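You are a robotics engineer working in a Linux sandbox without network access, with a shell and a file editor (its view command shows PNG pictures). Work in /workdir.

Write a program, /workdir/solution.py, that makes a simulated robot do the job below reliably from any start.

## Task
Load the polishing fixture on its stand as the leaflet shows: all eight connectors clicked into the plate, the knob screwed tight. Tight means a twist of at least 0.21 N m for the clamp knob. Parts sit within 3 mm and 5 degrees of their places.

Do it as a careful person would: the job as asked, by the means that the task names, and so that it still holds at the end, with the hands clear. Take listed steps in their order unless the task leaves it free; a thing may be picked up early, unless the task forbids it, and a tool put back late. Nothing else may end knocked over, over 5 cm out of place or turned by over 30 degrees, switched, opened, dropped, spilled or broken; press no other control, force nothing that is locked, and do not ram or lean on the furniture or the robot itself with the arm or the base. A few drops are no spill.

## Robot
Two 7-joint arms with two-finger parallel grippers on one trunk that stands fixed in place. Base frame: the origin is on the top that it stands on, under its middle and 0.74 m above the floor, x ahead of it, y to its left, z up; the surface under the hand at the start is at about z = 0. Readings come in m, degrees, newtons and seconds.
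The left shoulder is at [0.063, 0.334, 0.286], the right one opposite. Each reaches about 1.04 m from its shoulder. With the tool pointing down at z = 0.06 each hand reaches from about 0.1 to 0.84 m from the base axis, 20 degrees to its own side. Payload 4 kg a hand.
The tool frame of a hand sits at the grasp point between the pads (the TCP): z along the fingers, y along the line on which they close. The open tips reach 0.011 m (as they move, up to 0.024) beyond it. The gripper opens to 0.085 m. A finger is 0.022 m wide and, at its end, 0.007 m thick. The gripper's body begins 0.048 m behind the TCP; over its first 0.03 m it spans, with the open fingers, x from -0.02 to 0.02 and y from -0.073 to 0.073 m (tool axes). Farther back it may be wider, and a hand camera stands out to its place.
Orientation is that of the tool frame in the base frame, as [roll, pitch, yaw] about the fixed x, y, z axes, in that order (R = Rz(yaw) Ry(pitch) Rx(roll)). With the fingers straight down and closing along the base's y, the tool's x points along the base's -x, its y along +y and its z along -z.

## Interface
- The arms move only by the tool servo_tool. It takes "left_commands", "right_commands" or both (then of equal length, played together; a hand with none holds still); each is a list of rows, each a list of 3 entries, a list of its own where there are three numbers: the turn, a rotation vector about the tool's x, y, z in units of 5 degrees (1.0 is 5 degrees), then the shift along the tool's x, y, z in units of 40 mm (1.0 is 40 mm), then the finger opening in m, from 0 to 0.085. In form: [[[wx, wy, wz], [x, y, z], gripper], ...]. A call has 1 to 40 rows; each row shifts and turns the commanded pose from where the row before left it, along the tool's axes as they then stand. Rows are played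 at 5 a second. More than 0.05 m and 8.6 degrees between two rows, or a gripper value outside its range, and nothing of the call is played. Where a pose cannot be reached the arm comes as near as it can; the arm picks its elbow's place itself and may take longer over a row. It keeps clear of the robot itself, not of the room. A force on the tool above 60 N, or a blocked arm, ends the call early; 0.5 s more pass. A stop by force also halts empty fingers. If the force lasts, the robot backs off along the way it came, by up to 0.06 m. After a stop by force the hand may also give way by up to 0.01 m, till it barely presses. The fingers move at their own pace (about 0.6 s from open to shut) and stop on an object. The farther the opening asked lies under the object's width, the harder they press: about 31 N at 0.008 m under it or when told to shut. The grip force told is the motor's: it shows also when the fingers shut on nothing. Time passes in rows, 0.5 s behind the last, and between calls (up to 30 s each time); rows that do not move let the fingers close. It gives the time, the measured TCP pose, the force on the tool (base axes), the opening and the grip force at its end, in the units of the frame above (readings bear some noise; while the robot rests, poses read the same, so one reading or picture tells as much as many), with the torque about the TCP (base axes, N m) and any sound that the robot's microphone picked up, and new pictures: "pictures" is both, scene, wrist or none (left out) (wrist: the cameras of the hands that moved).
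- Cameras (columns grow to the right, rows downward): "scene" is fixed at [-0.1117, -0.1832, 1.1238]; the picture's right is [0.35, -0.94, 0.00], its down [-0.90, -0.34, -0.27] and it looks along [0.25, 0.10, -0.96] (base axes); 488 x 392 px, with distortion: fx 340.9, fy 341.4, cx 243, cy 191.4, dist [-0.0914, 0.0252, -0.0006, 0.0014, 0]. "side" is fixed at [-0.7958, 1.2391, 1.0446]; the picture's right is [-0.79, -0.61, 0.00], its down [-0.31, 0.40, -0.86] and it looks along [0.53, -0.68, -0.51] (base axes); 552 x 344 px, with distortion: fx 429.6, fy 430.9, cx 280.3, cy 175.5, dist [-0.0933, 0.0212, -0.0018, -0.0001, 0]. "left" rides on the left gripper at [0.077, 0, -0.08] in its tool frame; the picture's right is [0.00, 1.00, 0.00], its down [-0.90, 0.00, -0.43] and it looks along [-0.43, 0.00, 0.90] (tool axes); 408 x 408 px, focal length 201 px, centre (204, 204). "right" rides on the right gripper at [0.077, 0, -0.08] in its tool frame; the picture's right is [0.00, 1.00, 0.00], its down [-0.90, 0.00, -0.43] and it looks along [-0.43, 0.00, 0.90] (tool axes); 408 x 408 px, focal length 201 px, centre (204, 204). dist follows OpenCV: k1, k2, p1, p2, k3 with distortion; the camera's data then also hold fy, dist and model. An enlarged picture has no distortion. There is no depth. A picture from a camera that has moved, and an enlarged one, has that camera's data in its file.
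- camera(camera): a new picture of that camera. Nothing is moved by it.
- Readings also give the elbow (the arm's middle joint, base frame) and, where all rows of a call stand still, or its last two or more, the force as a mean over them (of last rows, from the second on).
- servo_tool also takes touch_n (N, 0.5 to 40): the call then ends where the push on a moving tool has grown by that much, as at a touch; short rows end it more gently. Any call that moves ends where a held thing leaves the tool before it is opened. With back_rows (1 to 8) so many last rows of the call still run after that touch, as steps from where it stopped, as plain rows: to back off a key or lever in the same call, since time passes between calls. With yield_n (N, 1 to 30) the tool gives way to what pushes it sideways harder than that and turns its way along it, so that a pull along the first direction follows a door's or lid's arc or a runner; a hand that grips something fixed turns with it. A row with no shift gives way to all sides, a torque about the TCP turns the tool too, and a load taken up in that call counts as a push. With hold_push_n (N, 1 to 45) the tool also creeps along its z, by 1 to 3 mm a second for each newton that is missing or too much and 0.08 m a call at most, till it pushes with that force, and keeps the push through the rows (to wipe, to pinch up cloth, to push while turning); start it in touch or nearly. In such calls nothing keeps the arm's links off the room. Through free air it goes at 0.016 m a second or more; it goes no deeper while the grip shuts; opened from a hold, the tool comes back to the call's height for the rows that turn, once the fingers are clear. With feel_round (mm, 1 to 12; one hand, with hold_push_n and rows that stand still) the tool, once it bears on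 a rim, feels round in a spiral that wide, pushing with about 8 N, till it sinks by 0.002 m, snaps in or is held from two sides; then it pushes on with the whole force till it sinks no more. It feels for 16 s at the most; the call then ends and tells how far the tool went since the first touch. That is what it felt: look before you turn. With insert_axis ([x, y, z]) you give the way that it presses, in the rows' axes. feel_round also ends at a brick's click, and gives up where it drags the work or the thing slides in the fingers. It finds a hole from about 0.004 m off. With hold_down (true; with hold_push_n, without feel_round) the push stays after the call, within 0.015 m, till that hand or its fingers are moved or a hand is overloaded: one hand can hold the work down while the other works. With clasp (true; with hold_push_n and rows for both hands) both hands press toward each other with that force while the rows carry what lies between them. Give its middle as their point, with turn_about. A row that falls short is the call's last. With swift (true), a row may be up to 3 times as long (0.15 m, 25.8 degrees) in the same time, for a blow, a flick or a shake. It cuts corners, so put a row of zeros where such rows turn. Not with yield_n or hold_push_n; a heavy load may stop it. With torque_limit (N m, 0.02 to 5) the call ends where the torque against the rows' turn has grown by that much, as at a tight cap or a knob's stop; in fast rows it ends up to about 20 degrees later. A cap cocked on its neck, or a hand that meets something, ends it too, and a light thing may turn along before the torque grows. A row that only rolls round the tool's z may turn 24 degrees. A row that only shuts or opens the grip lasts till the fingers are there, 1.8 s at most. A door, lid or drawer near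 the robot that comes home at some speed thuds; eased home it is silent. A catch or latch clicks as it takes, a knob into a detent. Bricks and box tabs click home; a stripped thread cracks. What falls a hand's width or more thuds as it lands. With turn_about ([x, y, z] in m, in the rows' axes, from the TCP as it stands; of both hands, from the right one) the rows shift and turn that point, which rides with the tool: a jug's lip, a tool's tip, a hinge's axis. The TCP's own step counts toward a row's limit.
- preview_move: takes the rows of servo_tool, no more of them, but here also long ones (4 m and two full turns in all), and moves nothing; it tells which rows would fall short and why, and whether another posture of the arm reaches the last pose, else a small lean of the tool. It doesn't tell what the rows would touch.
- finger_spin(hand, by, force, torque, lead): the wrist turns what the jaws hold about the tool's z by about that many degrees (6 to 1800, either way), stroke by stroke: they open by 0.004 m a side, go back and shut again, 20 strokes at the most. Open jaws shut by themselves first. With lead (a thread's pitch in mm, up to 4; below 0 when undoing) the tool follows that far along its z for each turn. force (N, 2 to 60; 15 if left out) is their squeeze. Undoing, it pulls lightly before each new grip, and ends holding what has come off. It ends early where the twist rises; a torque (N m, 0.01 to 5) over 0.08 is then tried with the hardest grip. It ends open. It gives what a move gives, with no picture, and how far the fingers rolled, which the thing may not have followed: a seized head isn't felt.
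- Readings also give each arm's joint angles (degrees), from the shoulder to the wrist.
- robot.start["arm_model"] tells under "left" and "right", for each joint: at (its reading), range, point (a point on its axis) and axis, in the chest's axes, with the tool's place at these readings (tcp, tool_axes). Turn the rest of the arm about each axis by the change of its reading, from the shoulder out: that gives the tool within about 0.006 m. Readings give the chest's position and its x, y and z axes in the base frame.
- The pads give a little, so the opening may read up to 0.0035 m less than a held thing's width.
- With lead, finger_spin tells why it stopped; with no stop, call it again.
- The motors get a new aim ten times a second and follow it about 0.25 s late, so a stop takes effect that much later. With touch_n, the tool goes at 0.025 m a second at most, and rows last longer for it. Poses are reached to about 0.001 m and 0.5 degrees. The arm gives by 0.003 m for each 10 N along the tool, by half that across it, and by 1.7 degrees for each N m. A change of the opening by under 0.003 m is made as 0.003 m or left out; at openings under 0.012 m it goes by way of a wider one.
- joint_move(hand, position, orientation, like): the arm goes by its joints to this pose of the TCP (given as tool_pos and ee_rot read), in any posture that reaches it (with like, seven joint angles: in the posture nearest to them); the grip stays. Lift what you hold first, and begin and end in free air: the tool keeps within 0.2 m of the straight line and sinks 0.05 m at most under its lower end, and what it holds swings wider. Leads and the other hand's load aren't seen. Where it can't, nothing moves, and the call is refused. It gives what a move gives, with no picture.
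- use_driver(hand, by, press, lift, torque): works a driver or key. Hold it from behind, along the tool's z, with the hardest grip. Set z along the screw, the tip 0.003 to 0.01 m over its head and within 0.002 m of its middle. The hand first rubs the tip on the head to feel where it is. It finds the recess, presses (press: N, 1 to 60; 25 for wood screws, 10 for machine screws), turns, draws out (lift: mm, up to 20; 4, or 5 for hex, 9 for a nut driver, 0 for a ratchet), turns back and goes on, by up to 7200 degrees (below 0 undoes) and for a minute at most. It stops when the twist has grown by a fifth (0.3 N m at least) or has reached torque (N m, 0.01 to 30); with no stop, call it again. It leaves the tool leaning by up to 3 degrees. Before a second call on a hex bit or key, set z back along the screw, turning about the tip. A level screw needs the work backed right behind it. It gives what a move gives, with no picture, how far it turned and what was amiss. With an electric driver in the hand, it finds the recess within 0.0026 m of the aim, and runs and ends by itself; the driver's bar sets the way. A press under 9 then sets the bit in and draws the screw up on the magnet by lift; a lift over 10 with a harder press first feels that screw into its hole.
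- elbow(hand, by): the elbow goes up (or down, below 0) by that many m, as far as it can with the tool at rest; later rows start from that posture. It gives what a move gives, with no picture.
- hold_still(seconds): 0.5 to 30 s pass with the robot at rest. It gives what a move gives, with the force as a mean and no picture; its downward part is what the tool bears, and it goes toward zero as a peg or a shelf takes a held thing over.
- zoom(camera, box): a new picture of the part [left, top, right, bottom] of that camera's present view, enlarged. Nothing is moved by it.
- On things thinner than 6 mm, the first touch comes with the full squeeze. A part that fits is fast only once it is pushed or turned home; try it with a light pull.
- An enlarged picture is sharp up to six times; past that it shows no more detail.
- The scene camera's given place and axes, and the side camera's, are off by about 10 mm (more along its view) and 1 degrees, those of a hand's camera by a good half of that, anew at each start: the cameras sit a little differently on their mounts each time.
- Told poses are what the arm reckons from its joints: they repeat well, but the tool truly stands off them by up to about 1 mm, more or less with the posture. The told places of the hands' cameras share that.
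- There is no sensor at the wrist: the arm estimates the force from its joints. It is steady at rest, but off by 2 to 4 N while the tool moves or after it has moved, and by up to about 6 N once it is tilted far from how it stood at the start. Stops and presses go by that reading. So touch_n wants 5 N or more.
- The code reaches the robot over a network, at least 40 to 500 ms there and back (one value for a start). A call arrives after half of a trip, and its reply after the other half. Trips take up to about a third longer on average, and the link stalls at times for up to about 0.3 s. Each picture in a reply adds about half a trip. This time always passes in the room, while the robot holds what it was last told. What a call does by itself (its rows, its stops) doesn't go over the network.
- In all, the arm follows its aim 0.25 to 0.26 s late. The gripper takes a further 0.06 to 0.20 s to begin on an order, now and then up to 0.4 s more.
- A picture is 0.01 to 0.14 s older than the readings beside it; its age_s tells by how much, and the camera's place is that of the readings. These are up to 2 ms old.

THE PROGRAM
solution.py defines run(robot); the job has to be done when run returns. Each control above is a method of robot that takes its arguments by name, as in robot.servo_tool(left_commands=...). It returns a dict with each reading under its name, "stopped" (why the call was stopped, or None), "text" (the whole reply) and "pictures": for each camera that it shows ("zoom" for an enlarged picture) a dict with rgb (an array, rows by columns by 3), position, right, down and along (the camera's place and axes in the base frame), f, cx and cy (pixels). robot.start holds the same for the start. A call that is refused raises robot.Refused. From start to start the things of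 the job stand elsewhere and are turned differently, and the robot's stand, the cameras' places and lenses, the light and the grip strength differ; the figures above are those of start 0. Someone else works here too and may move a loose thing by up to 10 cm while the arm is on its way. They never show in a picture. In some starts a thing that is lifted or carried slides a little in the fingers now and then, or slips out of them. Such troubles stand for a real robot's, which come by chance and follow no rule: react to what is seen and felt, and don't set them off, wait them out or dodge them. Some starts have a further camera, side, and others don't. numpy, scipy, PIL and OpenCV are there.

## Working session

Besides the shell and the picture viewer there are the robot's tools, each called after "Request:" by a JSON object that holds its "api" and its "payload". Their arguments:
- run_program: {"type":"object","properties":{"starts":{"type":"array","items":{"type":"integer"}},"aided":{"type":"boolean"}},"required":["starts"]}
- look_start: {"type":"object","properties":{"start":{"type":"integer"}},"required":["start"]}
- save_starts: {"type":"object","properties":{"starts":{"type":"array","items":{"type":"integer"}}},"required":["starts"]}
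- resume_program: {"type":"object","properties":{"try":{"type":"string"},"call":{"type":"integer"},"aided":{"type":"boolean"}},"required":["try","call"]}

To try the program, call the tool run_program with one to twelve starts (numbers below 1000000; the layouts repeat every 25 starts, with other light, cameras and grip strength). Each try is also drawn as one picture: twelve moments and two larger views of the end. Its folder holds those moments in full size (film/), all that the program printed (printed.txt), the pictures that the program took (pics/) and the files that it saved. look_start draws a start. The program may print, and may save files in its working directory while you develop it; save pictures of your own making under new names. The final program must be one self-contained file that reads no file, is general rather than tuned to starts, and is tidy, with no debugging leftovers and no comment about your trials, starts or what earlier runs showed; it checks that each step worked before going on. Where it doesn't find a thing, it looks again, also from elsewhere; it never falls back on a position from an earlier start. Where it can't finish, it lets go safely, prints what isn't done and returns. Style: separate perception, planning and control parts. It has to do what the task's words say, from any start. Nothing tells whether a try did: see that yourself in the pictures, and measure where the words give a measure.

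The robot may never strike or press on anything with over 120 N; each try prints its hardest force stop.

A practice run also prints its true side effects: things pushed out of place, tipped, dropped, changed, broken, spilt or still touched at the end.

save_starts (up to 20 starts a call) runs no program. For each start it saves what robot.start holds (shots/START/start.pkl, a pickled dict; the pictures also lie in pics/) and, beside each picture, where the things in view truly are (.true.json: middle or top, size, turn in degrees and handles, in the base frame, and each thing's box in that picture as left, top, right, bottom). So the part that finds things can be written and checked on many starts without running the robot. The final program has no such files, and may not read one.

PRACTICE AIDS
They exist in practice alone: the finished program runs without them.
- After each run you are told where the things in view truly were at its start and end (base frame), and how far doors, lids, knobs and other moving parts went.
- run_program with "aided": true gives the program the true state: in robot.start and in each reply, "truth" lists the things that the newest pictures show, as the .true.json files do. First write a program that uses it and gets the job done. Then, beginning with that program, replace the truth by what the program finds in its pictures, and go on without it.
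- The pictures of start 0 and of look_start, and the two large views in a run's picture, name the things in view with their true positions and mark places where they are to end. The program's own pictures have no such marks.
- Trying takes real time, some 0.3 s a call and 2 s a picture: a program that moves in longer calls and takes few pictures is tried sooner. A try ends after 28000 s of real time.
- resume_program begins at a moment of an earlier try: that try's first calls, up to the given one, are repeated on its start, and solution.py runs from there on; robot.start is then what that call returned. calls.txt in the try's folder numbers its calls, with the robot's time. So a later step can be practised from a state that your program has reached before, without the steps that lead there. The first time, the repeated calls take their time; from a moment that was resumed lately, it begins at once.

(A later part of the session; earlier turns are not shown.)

```bash
cd /workdir; cat src/a_geom.py src/b_view.py src/kin_test.py
```

```text
"""Load the polishing fixture: plate, eight connectors, boot guide, two ring weights, clamp knob.

The file has four parts. Perception turns pictures into poses of parts, planning turns poses into
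grasps and paths, control drives the arms, and the job runs the steps of the leaflet and checks each.
Lengths are in metres and angles in degrees, unless a name or a docstring says millimetres.
"""
import itertools
from dataclasses import dataclass, field

import cv2
import numpy as np
from scipy.spatial.transform import Rotation

cv2.setNumThreads(1)

MM = 1e-3
UP = np.array([0.0, 0.0, 1.0])


# ======================================================================================================
# Geometry
# ======================================================================================================

def frame(position=(0, 0, 0), turn=None):
    pose = np.eye(4)
    pose[:3, 3] = position
    if turn is not None:
        pose[:3, :3] = turn
    return pose


def turning(vector):
    """The matrix of a rotation vector in degrees."""
    return cv2.Rodrigues(np.radians(np.asarray(vector, float)))[0]


def turn_vector(turn):
    return Rotation.from_matrix(turn).as_rotvec(degrees=True)


def upright(x, y, z=0.0, yaw=0.0):
    return frame((x, y, z), turning((0, 0, yaw)))


def inverse(pose):
    return frame(-pose[:3, :3].T @ pose[:3, 3], pose[:3, :3].T)


def apply(pose, points):
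    return np.asarray(points) @ pose[:3, :3].T + pose[:3, 3]


def shifted(pose, by):
    return frame(pose[:3, 3] + by, pose[:3, :3])


def yaw_of(pose):
    return np.degrees(np.arctan2(pose[1, 0], pose[0, 0]))


def lean_of(pose):
    return np.degrees(np.arccos(np.clip(pose[2, 2], -1, 1)))


def heading(angle):
    return np.array([np.cos(np.radians(angle)), np.sin(np.radians(angle)), 0.0])


def unit(vectors):
    return vectors / np.maximum(np.linalg.norm(vectors, axis=-1, keepdims=True), 1e-12)


def apart(one, other):
    """The level distance between two poses."""
    return np.hypot(*(one[:2, 3] - other[:2, 3]))


def pointing_down(yaw, tilt=0.0):
    """Tool axes with the camera side towards yaw; a positive tilt raises the camera side."""
    return turning((0, 0, yaw)) @ np.diag([1.0, -1.0, -1.0]) @ turning((0, tilt, 0))


# ======================================================================================================
# Perception
# ======================================================================================================

CAMERA_MOUNT = frame((0.077, 0.0, -0.0796), np.array([[0, -0.90254, -0.43061], [1, 0, 0], [0, -0.43061, 0.90254]]))
HAND_FOCAL, HAND_PIXELS = 201.3, 408


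class View:
    """A picture and the camera that took it; a hand's picture also knows where the tool stood."""

    def __init__(self, picture, mount=None, gap=None):
        self.image = picture["rgb"].astype(np.float32)
        axes = np.stack([picture["right"], picture["down"], picture["along"]], axis=1)
        self.pose = frame(picture["position"], Rotation.from_matrix(axes).as_matrix())
        self.tool, self.gap = None, gap
        if mount is not None:
            self.tool = self.pose @ inverse(CAMERA_MOUNT)
            self.pose = self.tool @ mount
        self.eye = self.pose[:3, 3]
        self.focal = np.array([picture["f"], picture.get("fy", picture["f"])])
        self.centre = np.array([picture["cx"], picture["cy"]]) - 0.5
        self.distortion = picture.get("dist")
        self.size = np.array(self.image.shape[1::-1])

    def project(self, points):
        local = (points - self.eye) @ self.pose[:3, :3]
        flat = local[..., :2] / np.maximum(local[..., 2:], 1e-4)
        if self.distortion is not None:
            k1, k2, p1, p2, k3 = self.distortion
            x, y = np.moveaxis(np.clip(flat, -2, 2), -1, 0)
            r2 = x * x + y * y
            scale = 1 + r2 * (k1 + r2 * (k2 + r2 * k3))
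            flat = np.stack([x * scale + 2 * p1 * x * y + p2 * (r2 + 2 * x * x),
                             y * scale + 2 * p2 * x * y + p1 * (r2 + 2 * y * y)], axis=-1)
        return flat * self.focal + self.centre

    def shows(self, pixels, border=2):
        return np.all((pixels >= border) & (pixels <= self.size - 1 - border), axis=-1)

    def pixels_per_mm(self, point):
        return self.focal[0] * MM / max((point - self.eye) @ self.pose[:3, 2], 0.01)


def sample(image, pixels):
    return cv2.remap(image, pixels.astype(np.float32), None, cv2.INTER_LINEAR, borderMode=cv2.BORDER_REPLICATE)


class Outline:
    """Sample points on the edges of a part, in its own frame.

    Each has a tangent and an outward normal. Its contrast is 1 where the picture is brighter outside
    the edge, -1 where it is darker and 0 where either can be. Its facing is 1 if the edge shows only
    while its normal faces the camera, -1 if only while it faces away, and 0 if it always shows.
    """

    def __init__(self, *pieces):
        self.rows = np.vstack(pieces)
        self.points = self.rows[:, 0:3] * MM
        self.tangents, self.normals = self.rows[:, 3:6], self.rows[:, 6:9]
        self.contrast, self.facing = self.rows[:, 9], self.rows[:, 10]


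def edge_rows(points, tangents, normals, contrast, facing):
    ones = np.ones((len(points), 1))
    return np.hstack([points, ones * tangents, ones * normals, ones * contrast, ones * facing])


def line_edge(start, end, normal, count, contrast=0, facing=0):
    """Samples on a straight edge given in millimetres."""
    return edge_rows(np.linspace(start, end, count), unit(np.subtract(end, start, dtype=float)), normal, contrast, facing)


def circle_edge(centre, radius, count, contrast=0, facing=0):
    """Samples on a level circle given in millimetres."""
    normals = np.array([heading(angle) for angle in np.arange(count) * 360 / count])
    return edge_rows(np.add(centre, radius * normals), np.cross(UP, normals), normals, contrast, facing)


def polygon_edge(centre, sides, count, contrast=0, facing=0):
    """Samples on a level polygon; each side is (direction, distance, half length) in millimetres."""
    rows = []
    for direction, distance, half in sides:
        normal, along = heading(direction), heading(direction + 90) * half * 0.8
        middle = np.add(centre, normal * distance)
        rows.append(line_edge(middle - along, middle + along, normal, count, contrast, facing))
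    return np.vstack(rows)


def rectangle_edge(centre, length, width, count, contrast=0, facing=0):
    sides = [(0, length / 2, width / 2), (90, width / 2, length / 2), (180, length / 2, width / 2), (270, width / 2, length / 2)]
    return polygon_edge(centre, sides, count, contrast, facing)


def block_edge(centre, length, width, height, count, contrast):
    """The silhouette of a block: its foot on the near sides, its top on the far ones."""
    return np.vstack([rectangle_edge(centre, length, width, count, contrast, 1),
                      rectangle_edge(np.add(centre, height * UP), length, width, count, contrast, -1)])


PROFILE_STEP = 0.5
SLOPE_KERNEL = (lambda s: (s * np.exp(-s * s / 1.3) / np.sum(s * s * np.exp(-s * s / 1.3)))[None])(np.arange(-5, 6) * PROFILE_STEP)
FAINTEST_EDGE = 2.0


def find_edges(view, outline, pose, window):
    """Look across each visible sample for an edge.

    Gives the samples' indices, the normals in the picture, the pixels found and whether one was found.
    """
    points, turn = apply(pose, outline.points), pose[:3, :3].T
    normals = outline.normals @ turn
    pixels = view.project(points)
    visible = view.shows(pixels) & (outline.facing * np.sum((view.eye - points) * normals, axis=1) >= 0)
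    if view.gap is not None:
        visible &= ~behind_hand(view, points)
    index = np.flatnonzero(visible)
    if not len(index):
        return index, np.zeros((0, 2)), np.zeros((0, 2)), np.zeros(0, bool)
    points, pixels = points[index], pixels[index]
    along = unit(view.project(points + 1e-4 * outline.tangents[index] @ turn) - pixels)
    across = along[:, ::-1] * (1, -1)
    across *= np.where(np.sum(across * (view.project(points + 1e-4 * normals[index]) - pixels), axis=1) < 0, -1, 1)[:, None]
    reach = int(window / PROFILE_STEP) + 6
    offsets = np.arange(-reach, reach + 1) * PROFILE_STEP
    line = pixels[:, None] + across[:, None] * offsets[:, None]
    profile = sum(sample(view.image, line + side * along[:, None]) for side in (-1.2, 0, 1.2)) / 3
    slope = cv2.filter2D(profile, -1, SLOPE_KERNEL)[:, 5:-5]
    strength = np.sqrt(np.mean(slope ** 2, axis=2))
    left, middle, right, offsets = strength[:, :-2], strength[:, 1:-1], strength[:, 2:], offsets[6:-6]
    peak = (middle >= left) & (middle > right) & (middle > FAINTEST_EDGE)
    peak &= outline.contrast[index, None] * slope[:, 1:-1].sum(axis=2) >= 0
    merit = peak * np.sqrt(middle) * np.exp(-0.5 * (offsets / window) ** 2)
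    best = np.arange(len(index)), merit.argmax(axis=1)
    nudge = 0.5 * (left[best] - right[best]) / np.minimum(left[best] - 2 * middle[best] + right[best], -1e-6)
    found = pixels + across * (offsets[best[1]] + PROFILE_STEP * np.clip(nudge, -1, 1))[:, None]
    return index, across, found, peak[best]


@dataclass
class Fit:
    """A fitted pose, the share of the visible samples that lie on an edge, and the share that is visible."""
    pose: np.ndarray
    score: float
    seen: float


def fit_outline(views, outline, pose, spread, windows, axes=None, tolerance=0.8):
    """Move an outline onto the edges in the views.

    spread tells how far the pose may be off along (mm) and about (degrees) the given axes, the base's
    by default. windows are the pixels searched to either side, round by round.
    """
    axes = np.eye(3) if axes is None else axes
    spread = np.maximum(spread, 1e-4)
    change = np.zeros(6)

    def moved(by):
        return frame(pose[:3, 3] + axes @ by[:3] * MM, turning(axes @ by[3:]) @ pose[:3, :3])

    def misses(by):
        at = moved(by)
        return np.concatenate([np.sum((view.project(apply(at, outline.points[index])) - found) * across, axis=1)
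                               for view, (index, across, found, _) in zip(views, edges)])

    for window in windows:
        edges = [find_edges(view, outline, moved(change), window) for view in views]
        found_any = np.concatenate([edge[3] for edge in edges])
        if found_any.sum() < 5:
            return Fit(moved(change), 0.0, 0.0)
        miss = misses(change)
        jacobian = np.stack([(misses(change + 0.01 * step) - miss) / 0.01 for step in np.eye(6)], axis=1)
        step = np.zeros(6)
        for scale in window * np.array([1.0, 0.5, 0.3, 0.2, 0.15, 0.15]):
            weight = found_any / (1 + ((miss + jacobian @ step) / scale) ** 2) ** 2 / max(scale, 0.6) ** 2
            normal = (jacobian.T * weight) @ jacobian + np.diag(spread ** -2.0)
            step = -np.linalg.solve(normal, (jacobian.T * weight) @ miss + change / spread ** 2)
        change += step
    on_edge = found_any & (np.abs(misses(change)) < tolerance)
    expected = len(views) * np.sum(np.where(outline.facing == 0, 1.0, 0.5))
    return Fit(moved(change), float(on_edge.mean()), len(on_edge) / expected)
def rotations(axis, angles):
    k = np.array([[0, -axis[2], axis[1]], [axis[2], 0, -axis[0]], [-axis[1], axis[0], 0]])
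    a = np.radians(angles)[..., None, None]
    return np.eye(3) + np.sin(a) * k + (1 - np.cos(a)) * (k @ k)

class Kinematics:
    def __init__(self, model, chest):
        self.limits = np.array(model['range'], float)
        self.axes = np.array(model['axis'], float)
        self.axes /= np.linalg.norm(self.axes, axis=1)[:, None]
        self.points = np.array(model['point'], float) + chest
        self.home = np.eye(4)
        self.home[:3, :3] = Rot.from_matrix(np.array(model['tool_axes']).T).as_matrix()
        self.home[:3, 3] = np.array(model['tcp']) + chest
        tool, points, axes = self.forward(-np.array([model['at']]))
        self.home, self.points, self.axes = tool[0], points[0], axes[0]
        self.wrist_length = np.linalg.norm(self.home[:3, 3] - self.points[5])
        self.upper = self.points[3, 2] - self.points[1, 2]
        self.fore = self.points[5, 2] - self.points[3, 2]
    def forward(self, q, count=7):
        n = len(q)
        turn, shift = np.tile(np.eye(3), (n, 1, 1)), np.zeros((n, 3))
        points, axes = np.zeros((n, 7, 3)), np.zeros((n, 7, 3))
        for j in range(7):
            points[:, j] = turn @ self.points[j] + shift
            axes[:, j] = turn @ self.axes[j]
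            if j < count:
                turn = turn @ rotations(self.axes[j], q[:, j])
                shift = points[:, j] - turn @ self.points[j]
        tool = np.tile(np.eye(4), (n, 1, 1))
        tool[:, :3, :3] = turn @ self.home[:3, :3]
        tool[:, :3, 3] = turn @ self.home[:3, 3] + shift
        return tool, points, axes
    def inverse(self, poses, twist):
        wrist = poses[:, :3, 3] - self.wrist_length * poses[:, :3, 2]
        d = wrist - self.points[1]
        span = np.linalg.norm(d, axis=1)
        sign = np.sign(self.axes[:, 2])
        bend = np.arccos(np.clip((span ** 2 - self.upper ** 2 - self.fore ** 2) / (2 * self.upper * self.fore), -1, 0.995))
        t = np.radians(twist) * sign[2]
        ahead, aside, along = self.fore * np.sin(bend) * np.cos(t), self.fore * np.sin(bend) * np.sin(t), self.upper + self.fore * np.cos(bend)
        flat = np.sqrt(np.maximum(d[:, 0] ** 2 + d[:, 1] ** 2 - aside ** 2, 1e-6))
        q = np.zeros((len(poses), 7))
        q[:, 0] = sign[0] * np.degrees(np.arctan2(d[:, 1], d[:, 0]) - np.arctan2(aside, flat))
        q[:, 1] = np.degrees(np.arctan2(flat, d[:, 2]) - np.arctan2(ahead, along))
        q[:, 2], q[:, 3] = twist, np.degrees(bend)
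        for _ in range(4):
            _, points, axes = self.forward(q, 4)
            jac = np.cross(axes[:, [0, 1, 3]], points[:, 5:6] - points[:, [0, 1, 3]])
            step = np.linalg.solve(jac @ jac.transpose(0, 2, 1) + 1e-6 * np.eye(3), jac @ (wrist - points[:, 5])[..., None])
            q[:, [0, 1, 3]] += np.clip(np.degrees(step[..., 0]), -15, 15)
        tool, points, _ = self.forward(q, 4)
        rest = self.home[:3, :3] @ tool[:, :3, :3].transpose(0, 2, 1) @ poses[:, :3, :3] @ self.home[:3, :3].T
        q[:, 4] = sign[4] * np.degrees(np.arctan2(rest[:, 1, 2], rest[:, 0, 2]))
        q[:, 5] = np.degrees(np.arccos(np.clip(rest[:, 2, 2], -1, 1)))
        q[:, 6] = sign[6] * np.degrees(np.arctan2(rest[:, 2, 1], -rest[:, 2, 0]))
        q[:, 0] = (q[:, 0] + 180) % 360 - 180
        return q, np.linalg.norm(wrist - points[:, 5], axis=1) < 1e-3
```

```bash
cd /workdir; cat base0.py; cat m7.py; cat tools.py
```

```text
import numpy as np, cv2, pickle, time
from scipy.spatial.transform import Rotation as Rot
def Rdown(yaw):
    """tool pointing down; yaw (deg) = direction of tool x (camera side) in base"""
    c,s=np.cos(np.radians(yaw)),np.sin(np.radians(yaw))
    return np.array([[c,s,0],[s,-c,0],[0,0,-1.0]])
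class Arm:
    def __init__(s,robot,side):
        s.robot=robot; s.side=side; s.upd(robot.start); s.grip=min(0.085,s.gap)
    def upd(s,r):
        s.r=r; s.p=np.array(r[s.side+'_tool_pos']); s.R=Rot.from_euler('xyz',r[s.side+'_ee_rot'],degrees=True).as_matrix()
        s.gap=r[s.side+'_finger_gap']; s.f=np.array(r[s.side+'_force']); s.q=np.array(r[s.side+'_joint angles'])
    def rows(s,wps,step=0.04,ang=8.0,grip=None):
        p,R=s.p,s.R; out=[]
        g=s.grip if grip is None else grip
        for (p1,R1) in wps:
            p1=np.array(p1,float); R1=R if R1 is None else R1
            w=Rot.from_matrix(R.T@R1).as_rotvec()
            n=max(1,int(np.ceil(max(np.linalg.norm(p1-p)/step,np.degrees(np.linalg.norm(w))/ang))))
            d=(p1-p)/n; dR=Rot.from_rotvec(w/n).as_matrix()
            for i in range(n):
                out.append([list(map(float,np.degrees(w/n)/5)),list(map(float,R.T@d/0.04)),float(g)]); R=R@dR
            p=p1
        return out
    def play(s,rows,**k):
        for i in range(0,len(rows),40):
            r=s.robot.servo_tool(**{s.side+'_commands':rows[i:i+40]},**k); s.upd(r)
            if r['stopped']: print('STOPPED',r['stopped']); break
        s.grip=rows[-1][2]
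        return r
    def go(s,p,R=None,step=0.04,ang=8.0,grip=None,**k):
        r=s.play(s.rows([(p,R)],step,ang,grip),**k)
        return r
    def err(s,p,R):
        return np.round((s.p-np.array(p))*1000,1), np.round(np.degrees(Rot.from_matrix(s.R@R.T).as_rotvec()),2)
    def setgrip(s,g,n=1):
        return s.play([[[0,0,0],[0,0,0],float(g)]]*n)
def project(c,P):
    d=np.atleast_2d(P)-c['position']
    z=d@c['along']
    return np.stack([c['cx']+c['f']*(d@c['right'])/z, c['cy']+c['f']*(d@c['down'])/z],-1)
def campic(arm):
    p=arm.p+arm.R@np.array([0.077,0,-0.08]); 
    return dict(position=p,right=arm.R@[0,1,0],down=arm.R@[-0.9026,0,-0.4305],along=arm.R@[-0.4305,0,0.9026],f=201.3,cx=204,cy=204)
def zoom_at(arm,P,rad):
    c=campic(arm); u=project(c,P)[0]; z=(np.array(P)-c['position'])@c['along']
    h=max(34,min(204,1.1*c['f']*rad/z))
    u=np.clip(u,h,408-h)
    return arm.robot.zoom(camera=arm.side,box=[int(u[0]-h),int(u[1]-h),int(u[0]+h),int(u[1]+h)])
LOG=[]
def shot(arm,tag,P=None,rad=None):
    r=arm.robot.camera(camera=arm.side) if P is None else zoom_at(arm,P,rad)
    pic=list(r['pictures'].values())[0]
    LOG.append(dict(tag=tag,side=arm.side,pic=pic,p=arm.p.copy(),R=arm.R.copy(),gap=arm.gap,q=arm.q.copy()))
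def save(): pickle.dump(LOG,open('log.pkl','wb'))
def turn_go(arm,p,yaw,tilt=0,**k):
    """go with unwrapped yaw path"""
    y0=getattr(arm,'yaw',180.0); t0=getattr(arm,'tilt',0.0)
    n=max(1,int(np.ceil(abs(yaw-y0)/60)))
    p0=arm.p.copy(); p=np.array(p,float)
    wps=[(p0+(p-p0)*i/n, Rdown(y0+(yaw-y0)*i/n)@Rot.from_euler('y',t0+(tilt-t0)*i/n,degrees=True).as_matrix()) for i in range(1,n+1)]
    rows=arm.rows(wps); rows+= [[[0,0,0],[0,0,0],rows[-1][2]]]*2
    r=arm.play(rows,**k); arm.yaw=yaw; arm.tilt=tilt
    print(arm.side,r['t'],np.round(p,3),yaw,tilt,*arm.err(p,wps[-1][1]),arm.q)
    return r
def view(arm,P,yaw,h,back=0.03,tilt=0):
    """camera looks at P; tcp h above z of P"""
    R=Rdown(yaw)@Rot.from_euler('y',tilt,degrees=True).as_matrix()
    p=np.array(P)-R@np.array([back,0,h])
    return turn_go(arm,p,yaw,tilt)
import pickle
exec(open('src/a_geom.py').read()+open('src/b_view.py').read())
from scipy.optimize import least_squares
from tools import mont
np.set_printoptions(precision=2,suppress=True,linewidth=160)
cals=pickle.load(open('cals.pkl','rb'))
G={}
for s in (0,3,11):
  for e in pickle.load(open(f'runs/008_start{s}/log.pkl','rb')):
    if e['tag'] in('start','open','reopen'): G.setdefault((s,e['side'],e['tag']),[]).append(e)
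def true_mount(k): c=cals[k[:2]]; return CAMERA_MOUNT@frame(np.array(c[:3])*MM,turning(c[3:]))
def fingers(p,gap):
    g=gap/2/MM; o=[]
    for s in (1,-1):
        o+=[line_edge((p['xf'],s*g,-24),(p['xf'],s*(g+p['sk']),4),(-1,0,0),20,1),
            line_edge((-5.5,s*(g+p['sk']),p['zt']),(5.5,s*(g+p['sk']),p['zt']),(0,0,1),10,1),
            line_edge((p['xn'],s*(g+p['yi']),-24.5),(p['xn'],s*(g+p['yi']+p['sk']),3),(0,s,0),20,1),
            line_edge((p['xn'],s*(g+p['yo']),-24.5),(p['xn'],s*(g+p['yo']+p['sk']),-3),(0,s,0),16,-1),
            line_edge((p['xn'],s*(g+2),p['zu']),(p['xn'],s*(g+5.5),p['zu']),(0,0,1),8,0),
            line_edge((9.7,s*(g+1.5),p['zc']),(9.7,s*(g+5.5),p['zc']),(0,0,1),8,0),
            line_edge((p['xb'],s*(g+p['yb']),-22),(p['xb'],s*(g+p['yb2']),-12),(0,s,0),8,1)]
    return Outline(*o)
p=dict(xf=-10.8,sk=0,zt=10.6,xn=11,yi=1.3,yo=6.4,zu=-26,zc=9.7,xb=6.5,yb=12.3,yb2=12.9)
Vs={k:[View(e['pic'],true_mount(k)) for e in es] for k,es in G.items()}
free=['xf','sk','zt','yi','yo','zu','zc','yb','yb2','xn']
keys=sorted(cals); d={k:np.zeros(6) for k in keys}
def pose(v,k,d): return v.tool@frame(d[k[:2]][:3]*MM,turning(d[k[:2]][3:]))
for w in (6,4,3,2,2):
    E={k:[find_edges(v,fingers(p,G[k][0]['gap']),pose(v,k,d),w) for v in Vs[k]] for k in Vs}
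    def res(x):
        q=dict(p,**dict(zip(free,x))); dd=dict(zip(keys,x[len(free):].reshape(-1,6))); o=[]; F={g:fingers(q,g) for g in {G[k][0]['gap'] for k in G}}
        for k in Vs:
            for v,(i,n,f,ok) in zip(Vs[k],E[k]): o.append(np.sum((v.project(apply(pose(v,k,dd),F[G[k][0]['gap']].points[i]))-f)*n,1)[ok])
        return np.concatenate(o+[(x[len(free):].reshape(-1,6)/[.5,.3,.5,.15,.15,.15]).ravel()*.3])
    r=least_squares(res,np.concatenate([[p[k] for k in free]]+[d[k] for k in keys]),loss='cauchy',f_scale=max(.3,w/6),max_nfev=6)
    p.update(zip(free,r.x)); d=dict(zip(keys,r.x[len(free):].reshape(-1,6)))
print({k:round(float(v),2) for k,v in p.items()},np.median(np.abs(r.fun)))
for k in sorted(Vs):
    f=fit_outline(Vs[k],fingers(p,G[k][0]['gap']),Vs[k][0].tool,(5,5,5,1,1,1),(3,2,2),Vs[k][0].tool[:3,:3]); D=inverse(Vs[k][0].tool)@f.pose
    print(k,G[k][0]['gap'],D[:3,3]/MM,turn_vector(D[:3,:3]),round(f.score,2))
import sys, cv2, numpy as np
def mont(files, out, cols=2, scale=1.0, rot=None):
    ims=[cv2.imread(f) if isinstance(f,str) else f for f in files]
    if rot: ims=[cv2.rotate(i,cv2.ROTATE_180) for i in ims]
    if scale!=1: ims=[cv2.resize(i,None,fx=scale,fy=scale,interpolation=cv2.INTER_CUBIC) for i in ims]
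    h=max(i.shape[0] for i in ims); w=max(i.shape[1] for i in ims)
    rows=(len(ims)+cols-1)//cols
    M=np.zeros((rows*h,cols*w,3),np.uint8)
    for k,i in enumerate(ims):
        r,c=divmod(k,cols); M[r*h:r*h+i.shape[0],c*w:c*w+i.shape[1]]=i
    cv2.imwrite(out,M)
if __name__=='__main__':
    import argparse
    p=argparse.ArgumentParser(); p.add_argument('out'); p.add_argument('files',nargs='+'); p.add_argument('-c',type=int,default=2); p.add_argument('-s',type=float,default=1); p.add_argument('-r',action='store_true')
    a=p.parse_args(); mont(a.files,a.out,a.c,a.s,a.r)
```

View /workdir/start0/pics/000_scene.png

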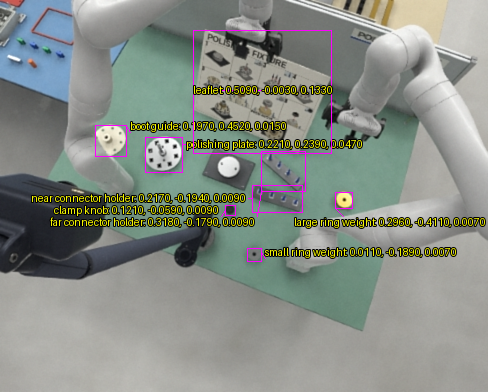

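```bash
cd /workdir; ls shots/0/pics; python3 -c "
import json
d=json.load(open('shots/0/pics/000_scene.true.json'))
print(json.dumps(d)[:2500])
"; cat > lay.py <<'E'
import json,glob,pickle,numpy as np
def truth(s):
    T={}
    for f in glob.glob(f'/workdir/shots/{s}/pics/*.true.json'):
        d=json.load(open(f))
        for t in (d if isinstance(d,list) else d['things']): T[t['name']]=t
    return T
if __name__=='__main__':
    for s in range(20):
        T=truth(s); print(s,len(T))
E
python3 lay.py | head -3
```

```text
000_left.json
000_left.png
000_left.true.json
000_right.json
000_right.png
000_right.true.json
000_scene.json
000_scene.png
000_scene.true.json
000_side.json
000_side.png
000_side.true.json
{"time_s": 0.0, "things": [{"name": "polishing plate", "centre": [0.221, 0.239, 0.047], "size": [0.13, 0.13, 0.095], "yaw": 32.0, "tilt": 0, "foot_top_z": [0.0, 0.095], "box": [145, 137, 182, 172]}, {"name": "boot guide", "centre": [0.197, 0.452, 0.015], "size": [0.124, 0.124, 0.029], "yaw": -12.0, "tilt": 0, "foot_top_z": [0.0, 0.029], "box": [95, 125, 126, 156]}, {"name": "large ring weight", "centre": [0.296, -0.411, 0.007], "size": [0.056, 0.056, 0.014], "yaw": -36.0, "tilt": 0, "foot_top_z": [0.0, 0.014], "box": [335, 192, 352, 208]}, {"name": "small ring weight", "centre": [0.011, -0.189, 0.007], "size": [0.042, 0.042, 0.014], "yaw": -132.0, "tilt": 0, "foot_top_z": [0.0, 0.014], "box": [247, 248, 261, 261]}, {"name": "cured connector", "centre": [0.213, -0.131, 0.036], "size": [0.009, 0.008, 0.055], "yaw": -86.0, "tilt": 0, "foot_top_z": [0.008, 0.063]}, {"name": "cured connector", "centre": [0.216, -0.173, 0.036], "size": [0.009, 0.008, 0.055], "yaw": -86.0, "tilt": 0, "foot_top_z": [0.008, 0.063]}, {"name": "cured connector", "centre": [0.219, -0.215, 0.036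], "size": [0.009, 0.008, 0.055], "yaw": -86.0, "tilt": 0, "foot_top_z": [0.008, 0.063]}, {"name": "cured connector", "centre": [0.221, -0.257, 0.036], "size": [0.009, 0.008, 0.055], "yaw": -86.0, "tilt": 0, "foot_top_z": [0.008, 0.063]}, {"name": "cured connector", "centre": [0.341, -0.121, 0.036], "size": [0.009, 0.008, 0.055], "yaw": -112.0, "tilt": 0, "foot_top_z": [0.008, 0.063]}, {"name": "cured connector", "centre": [0.326, -0.16, 0.036], "size": [0.009, 0.008, 0.055], "yaw": -112.0, "tilt": 0, "foot_top_z": [0.008, 0.063]}, {"name": "cured connector", "centre": [0.31, -0.199, 0.036], "size": [0.009, 0.008, 0.055], "yaw": -112.0, "tilt": 0, "foot_top_z": [0.008, 0.063]}, {"name": "cured connector", "centre": [0.295, -0.238, 0.036], "size": [0.009, 0.008, 0.055], "yaw": -112.0, "tilt": 0, "foot_top_z": [0.008, 0.063]}, {"name": "clamp knob", "centre": [0.121, -0.059, 0.009], "size": [0.032, 0.032, 0.018], "yaw": -91.0, "tilt": 0, "foot_top_z": [0.0, 0.018], "box": [225, 205, 235, 215]}, {"name": "leaflet", "centre": [0.509, -0.003, 0.133], "size": [0.42, 0.193, 0.265], "yaw": -93.0, "tilt": 0, "foot_top_z": [0.0, 0.265], "box": [193, 30, 331, 153]}, {"name": "far connector holder", "centre": [0.318, -0.179, 0.009], "size": [0.17, 0.044, 0.017], "yaw": -112.0, "tilt": 0, "foot_top_z": [0.0, 0.017], "box": [261, 151, 305, 191]}, {"name": "near connector holder", "centre": [0.217, -0.194, 0.0
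0 9
1 8
2 9
```

```bash
cd /workdir; python3 -c "
import pickle
s=pickle.load(open('shots/0/start.pkl','rb'))
for k,v in s.items():
    if k=='pictures':
        for c,p in v.items(): print(c,{a:(b.shape if a=='rgb' else b) for a,b in p.items()})
    else: print(k,v)
"; ls runs; ls runs/007_start2
```

```text
stopped None
text t: 0.0
left_tool_pos: [0.4604, 0.0041, 0.376]
left_ee_rot: [-180.0, 0.1, -179.9]
left_force: [0.0, 0.0, 0.0]
left_torque: [0.0, 0.0, 0.0]
left_finger_gap: 0.0851
left_finger_force: 0.1
left_joint angles: [33.8, 29.4, -10.5, 55.1, 5.2, 95.8, 137.5]
left_elbow: [0.2341, 0.2199, 0.653]
right_tool_pos: [0.3512, -0.2965, 0.3462]
right_ee_rot: [-180.0, 0.0, 180.0]
right_force: [0.0, 0.0, 0.0]
right_torque: [0.0, 0.0, 0.0]
right_finger_gap: 0.0851
right_finger_force: 0.1
right_joint angles: [110.5, -32.6, 65.3, 103.1, 29.3, 91.6, 131.8]
right_elbow: [0.146, -0.5349, 0.643]
chest position: [0.0001, -0.0001, 0.2859]
chest axes: [[1.0, 0.0, 0.0], [0.0, 1.0, 0.0], [0.0, 0.0, 1.0]]
t 0.0
left_tool_pos [0.4604, 0.0041, 0.376]
left_ee_rot [-180.0, 0.1, -179.9]
left_force [0.0, 0.0, 0.0]
left_torque [0.0, 0.0, 0.0]
left_finger_gap 0.0851
left_finger_force 0.1
left_joint angles [33.8, 29.4, -10.5, 55.1, 5.2, 95.8, 137.5]
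left_elbow [0.2341, 0.2199, 0.653]
right_tool_pos [0.3512, -0.2965, 0.3462]
right_ee_rot [-180.0, 0.0, 180.0]
right_force [0.0, 0.0, 0.0]
right_torque [0.0, 0.0, 0.0]
right_finger_gap 0.0851
right_finger_force 0.1
right_joint angles [110.5, -32.6, 65.3, 103.1, 29.3, 91.6, 131.8]
right_elbow [0.146, -0.5349, 0.643]
chest position [0.0001, -0.0001, 0.2859]
chest axes [[1.0, 0.0, 0.0], [0.0, 1.0, 0.0], [0.0, 0.0, 1.0]]
scene {'position': array([-0.1117, -0.1832,  1.1238]), 'right': array([ 0.3536, -0.9354,  0.    ]), 'down': array([-0.9   , -0.3402, -0.2724]), 'along': array([ 0.2548,  0.0963, -0.9622]), 'f': 340.9, 'cx': 243.0, 'cy': 191.4, 'fy': 341.4, 'dist': array([-0.0914,  0.0252, -0.0006,  0.0014,  0.    ]), 'model': 'radial', 'age_s': 0.054, 'rgb': (392, 488, 3)}
right {'position': array([ 0.2747, -0.2965,  0.4255]), 'right': array([-3.e-04,  1.e+00,  2.e-04]), 'down': array([9.026e-01, 2.000e-04, 4.305e-01]), 'along': array([ 4.305e-01,  4.000e-04, -9.026e-01]), 'f': 201.3, 'cx': 204.0, 'cy': 204.0, 'age_s': 0.039, 'rgb': (408, 408, 3)}
left {'position': array([0.3839, 0.0041, 0.4557]), 'right': array([-1.7e-03,  1.0e+00, -4.0e-04]), 'down': array([0.902 , 0.0018, 0.4317]), 'along': array([ 4.317e-01,  5.000e-04, -9.020e-01]), 'f': 201.3, 'cx': 204.0, 'cy': 204.0, 'age_s': 0.035, 'rgb': (408, 408, 3)}
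side {'position': array([-0.7958,  1.2391,  1.0446]), 'right': array([-0.7903, -0.6127,  0.    ]), 'down': array([-0.3118,  0.4022, -0.8608]), 'along': array([ 0.5274, -0.6803, -0.509 ]), 'f': 429.6, 'cx': 280.3, 'cy': 175.5, 'fy': 430.9, 'dist': array([-0.0933,  0.0212, -0.0018, -0.0001,  0.    ]), 'model': 'radial', 'age_s': 0.05, 'rgb': (344, 552, 3)}
arm_model {'left': {'at': [33.78, 29.42, -10.53, 55.14, 5.2, 95.75, 137.46], 'range': [[-175.0, 175.0], [-126.0, 126.0], [-175.0, 175.0], [2.0, 145.0], [-175.0, 175.0], [-117.0, 117.0], [-175.0, 175.0]], 'point': [[0.06, 0.33, -0.1283], [0.063, 0.3345, 0.0], [0.1524, 0.2823, 0.1833], [0.234, 0.2202, 0.3671], [0.3826, 0.0756, 0.3889], [0.4603, 0.0043, 0.3996], [0.4604, 0.0041, 0.2322]], 'axis': [[0.0, 0.0, -1.0], [0.5561, 0.8311, 0.0], [0.4083, -0.2731, 0.871], [0.679, 0.7286, -0.0898], [0.734, -0.6715, 0.1017], [0.675, 0.7378, 0.0004], [0.0014, -0.0007, -1.0]], 'slides': [False, False, False, False, False, False, False], 'tcp': [0.4606, 0.004, 0.0901], 'tool_axes': [[-1.0, -0.0015, -0.0014], [-0.0015, 1.0, -0.0007], [0.0014, -0.0007, -1.0]]}, 'right': {'at': [110.47, -32.61, 65.3, 103.09, 29.35, 91.62, 131.84], 'range': [[-175.0, 175.0], [-126.0, 126.0], [-175.0, 175.0], [2.0, 145.0], [-175.0, 175.0], [-117.0, 117.0], [-175.0, 175.0]], 'point': [[0.06, -0.33, -0.1283], [0.065, -0.3281, 0.0], [0.1107, -0.4321, 0.1772], [0.1461, -0.5347, 0.3576], [0.2808, -0.3758, 0.3667], [0.3513, -0.2968, 0.3697], [0.3512, -0.2966, 0.2022]], 'axis': [[0.0, 0.0, 1.0], [-0.9369, -0.3497, 0.0], [-0.1884, 0.5049, -0.8423], [-0.659, 0.5709, 0.4896], [-0.6665, -0.7449, -0.0286], [-0.7452, 0.6668, -0.0003], [-0.0005, 0.0, 1.0]], 'slides': [False, False, False, False, False, False, False], 'tcp': [0.3513, -0.2966, 0.0602], 'tool_axes': [[-1.0, -0.0003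, -0.0005], [-0.0003, 1.0, 0.0], [0.0005, 0.0, -1.0]]}}
002_start0
003_start0
004_start0
005_start0
006_start0
007_start14
007_start16
007_start2
007_start7
008_start0
008_start11
008_start3
calls.txt
film
film.png
log.pkl
pics
printed.txt
solution.py
```

```bash
cd /workdir; cat > lay.py <<'E'
import json,glob,pickle,numpy as np
def truth(s):
    T={}; C={}
    for f in glob.glob(f'/workdir/shots/{s}/pics/*.true.json'):
        d=json.load(open(f))
        for t in d['things']:
            if t['name']=='cured connector': C[tuple(t['centre'])]=t
            else: T[t['name']]=t
    T['conn']=list(C.values())
    return T
if __name__=='__main__':
    N=['polishing plate','boot guide','large ring weight','small ring weight','clamp knob','far connector holder','near connector holder','leaflet']
    for s in range(20):
        T=truth(s); print(s,len(T['conn']),' | '.join((f"{n.split()[0][:3]} {T[n]['centre'][0]:.2f},{T[n]['centre'][1]:.2f}"+(f",{T[n]['yaw']:.0f}" if n[-3:] in('der','let') else '')) if n in T else '-' for n in N))
E
python3 lay.py; python3 tools.py v/a.png $(for i in 0 1 2 3 4 5 6 7 8 9 10 11; do echo shots/$i/pics/000_scene.png; done) -c 4 -s 0.9;  python3 tools.py v/b.png $(for i in 12 13 14 15 16 17 18 19; do echo shots/$i/pics/000_scene.png; done) -c 4 -s 0.9
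```

```text
0 8 pol 0.22,0.24 | boo 0.20,0.45 | lar 0.30,-0.41 | sma 0.01,-0.19 | cla 0.12,-0.06 | far 0.32,-0.18,-112 | nea 0.22,-0.19,-86 | lea 0.51,-0.00,-93
1 7 pol 0.12,0.17 | boo 0.32,0.43 | lar 0.48,-0.34 | sma 0.32,-0.25 | cla 0.35,0.29 | far 0.22,-0.24,-110 | - | lea 0.47,0.03,-92
2 8 pol 0.05,-0.14 | boo -0.17,-0.10 | lar 0.37,-0.52 | sma 0.65,-0.33 | cla 0.36,-0.22 | far 0.42,-0.40,-19 | nea 0.24,-0.39,-25 | lea 0.46,-0.05,-37
3 7 pol 0.21,0.19 | boo 0.26,0.45 | lar 0.28,-0.43 | sma 0.49,-0.26 | cla 0.34,0.16 | far 0.33,-0.19,-88 | nea 0.17,-0.11,-86 | lea 0.49,0.06,-88
4 8 pol 0.02,0.17 | boo 0.28,0.46 | lar 0.19,-0.34 | sma 0.31,-0.12 | cla 0.22,0.20 | far 0.21,-0.15,-70 | - | lea 0.48,-0.00,-84
5 8 pol 0.14,-0.02 | boo 0.16,0.17 | lar 0.41,-0.45 | sma 0.32,-0.56 | cla 0.25,0.06 | far 0.28,-0.41,-99 | nea 0.16,-0.39,-105 | lea 0.48,-0.13,-101
6 8 pol 0.13,0.16 | boo 0.25,0.36 | lar 0.21,-0.38 | sma 0.36,-0.37 | cla 0.36,0.32 | far 0.24,-0.19,-84 | - | lea 0.50,-0.01,-79
7 8 pol 0.24,0.03 | boo 0.36,0.27 | lar 0.21,-0.61 | sma 0.42,-0.52 | cla 0.44,0.01 | far 0.30,-0.44,-75 | nea 0.16,-0.38,-79 | lea 0.46,-0.24,-92
8 8 pol 0.23,0.26 | boo 0.22,0.45 | lar 0.18,-0.37 | sma 0.20,-0.27 | cla 0.34,0.09 | far 0.30,-0.14,-76 | - | lea 0.49,0.07,-91
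9 8 pol 0.13,0.16 | boo 0.20,0.35 | lar 0.29,-0.43 | sma 0.39,-0.37 | cla 0.47,0.19 | far 0.34,-0.18,-81 | nea 0.18,-0.21,-117 | lea 0.49,-0.06,-89
10 8 pol 0.25,0.10 | boo 0.46,0.26 | lar 0.22,-0.52 | sma 0.31,-0.53 | cla 0.36,-0.07 | far 0.35,-0.31,-95 | - | lea 0.88,-0.18,90
11 8 pol 0.18,0.20 | boo 0.23,0.40 | lar 0.30,-0.40 | sma 0.05,-0.13 | cla 0.37,0.23 | far 0.34,-0.18,-69 | nea 0.22,-0.19,-85 | lea 0.52,-0.08,-89
12 8 pol 0.16,0.16 | boo 0.29,0.40 | lar 0.15,-0.43 | sma 0.09,-0.18 | cla 0.38,0.08 | far 0.35,-0.23,-99 | nea 0.23,-0.22,-88 | lea 0.52,-0.05,-91
13 8 pol 0.25,0.32 | boo 0.22,0.55 | lar -0.01,-0.24 | sma 0.26,-0.22 | cla 0.07,0.13 | far 0.28,-0.09,-57 | nea 0.11,-0.01,-73 | lea 0.46,0.05,-91
14 8 pol 0.11,-0.10 | boo -0.09,-0.21 | lar 0.42,-0.59 | sma 0.49,-0.32 | cla 0.29,-0.14 | far 0.44,-0.40,-54 | nea 0.33,-0.46,-66 | lea 0.38,0.02,-40
15 8 pol 0.20,0.17 | boo 0.29,0.39 | lar 0.41,-0.35 | sma 0.39,-0.20 | cla 0.50,0.27 | far 0.30,-0.19,-84 | nea 0.18,-0.24,-98 | lea 0.53,-0.08,-87
16 8 pol 0.22,-0.03 | boo 0.12,0.19 | lar 0.06,-0.48 | sma 0.39,-0.48 | cla 0.40,0.05 | far 0.33,-0.34,-99 | nea 0.20,-0.43,-74 | lea 0.51,-0.20,-91
17 8 pol 0.24,0.27 | boo 0.30,0.49 | lar 0.17,-0.41 | sma 0.01,-0.21 | cla 0.30,0.14 | far 0.30,-0.11,-93 | - | lea 0.48,0.10,-86
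18 8 pol 0.12,0.10 | boo 0.36,0.30 | lar 0.29,-0.47 | sma 0.43,-0.34 | cla 0.37,0.13 | far 0.26,-0.29,-98 | nea 0.18,-0.33,-89 | lea 0.52,-0.07,-89
19 8 pol 0.15,0.18 | boo 0.21,0.40 | lar 0.16,-0.39 | sma 0.10,-0.22 | cla 0.29,0.14 | far 0.33,-0.19,-94 | nea 0.20,-0.19,-76 | lea 0.47,-0.01,-89
```

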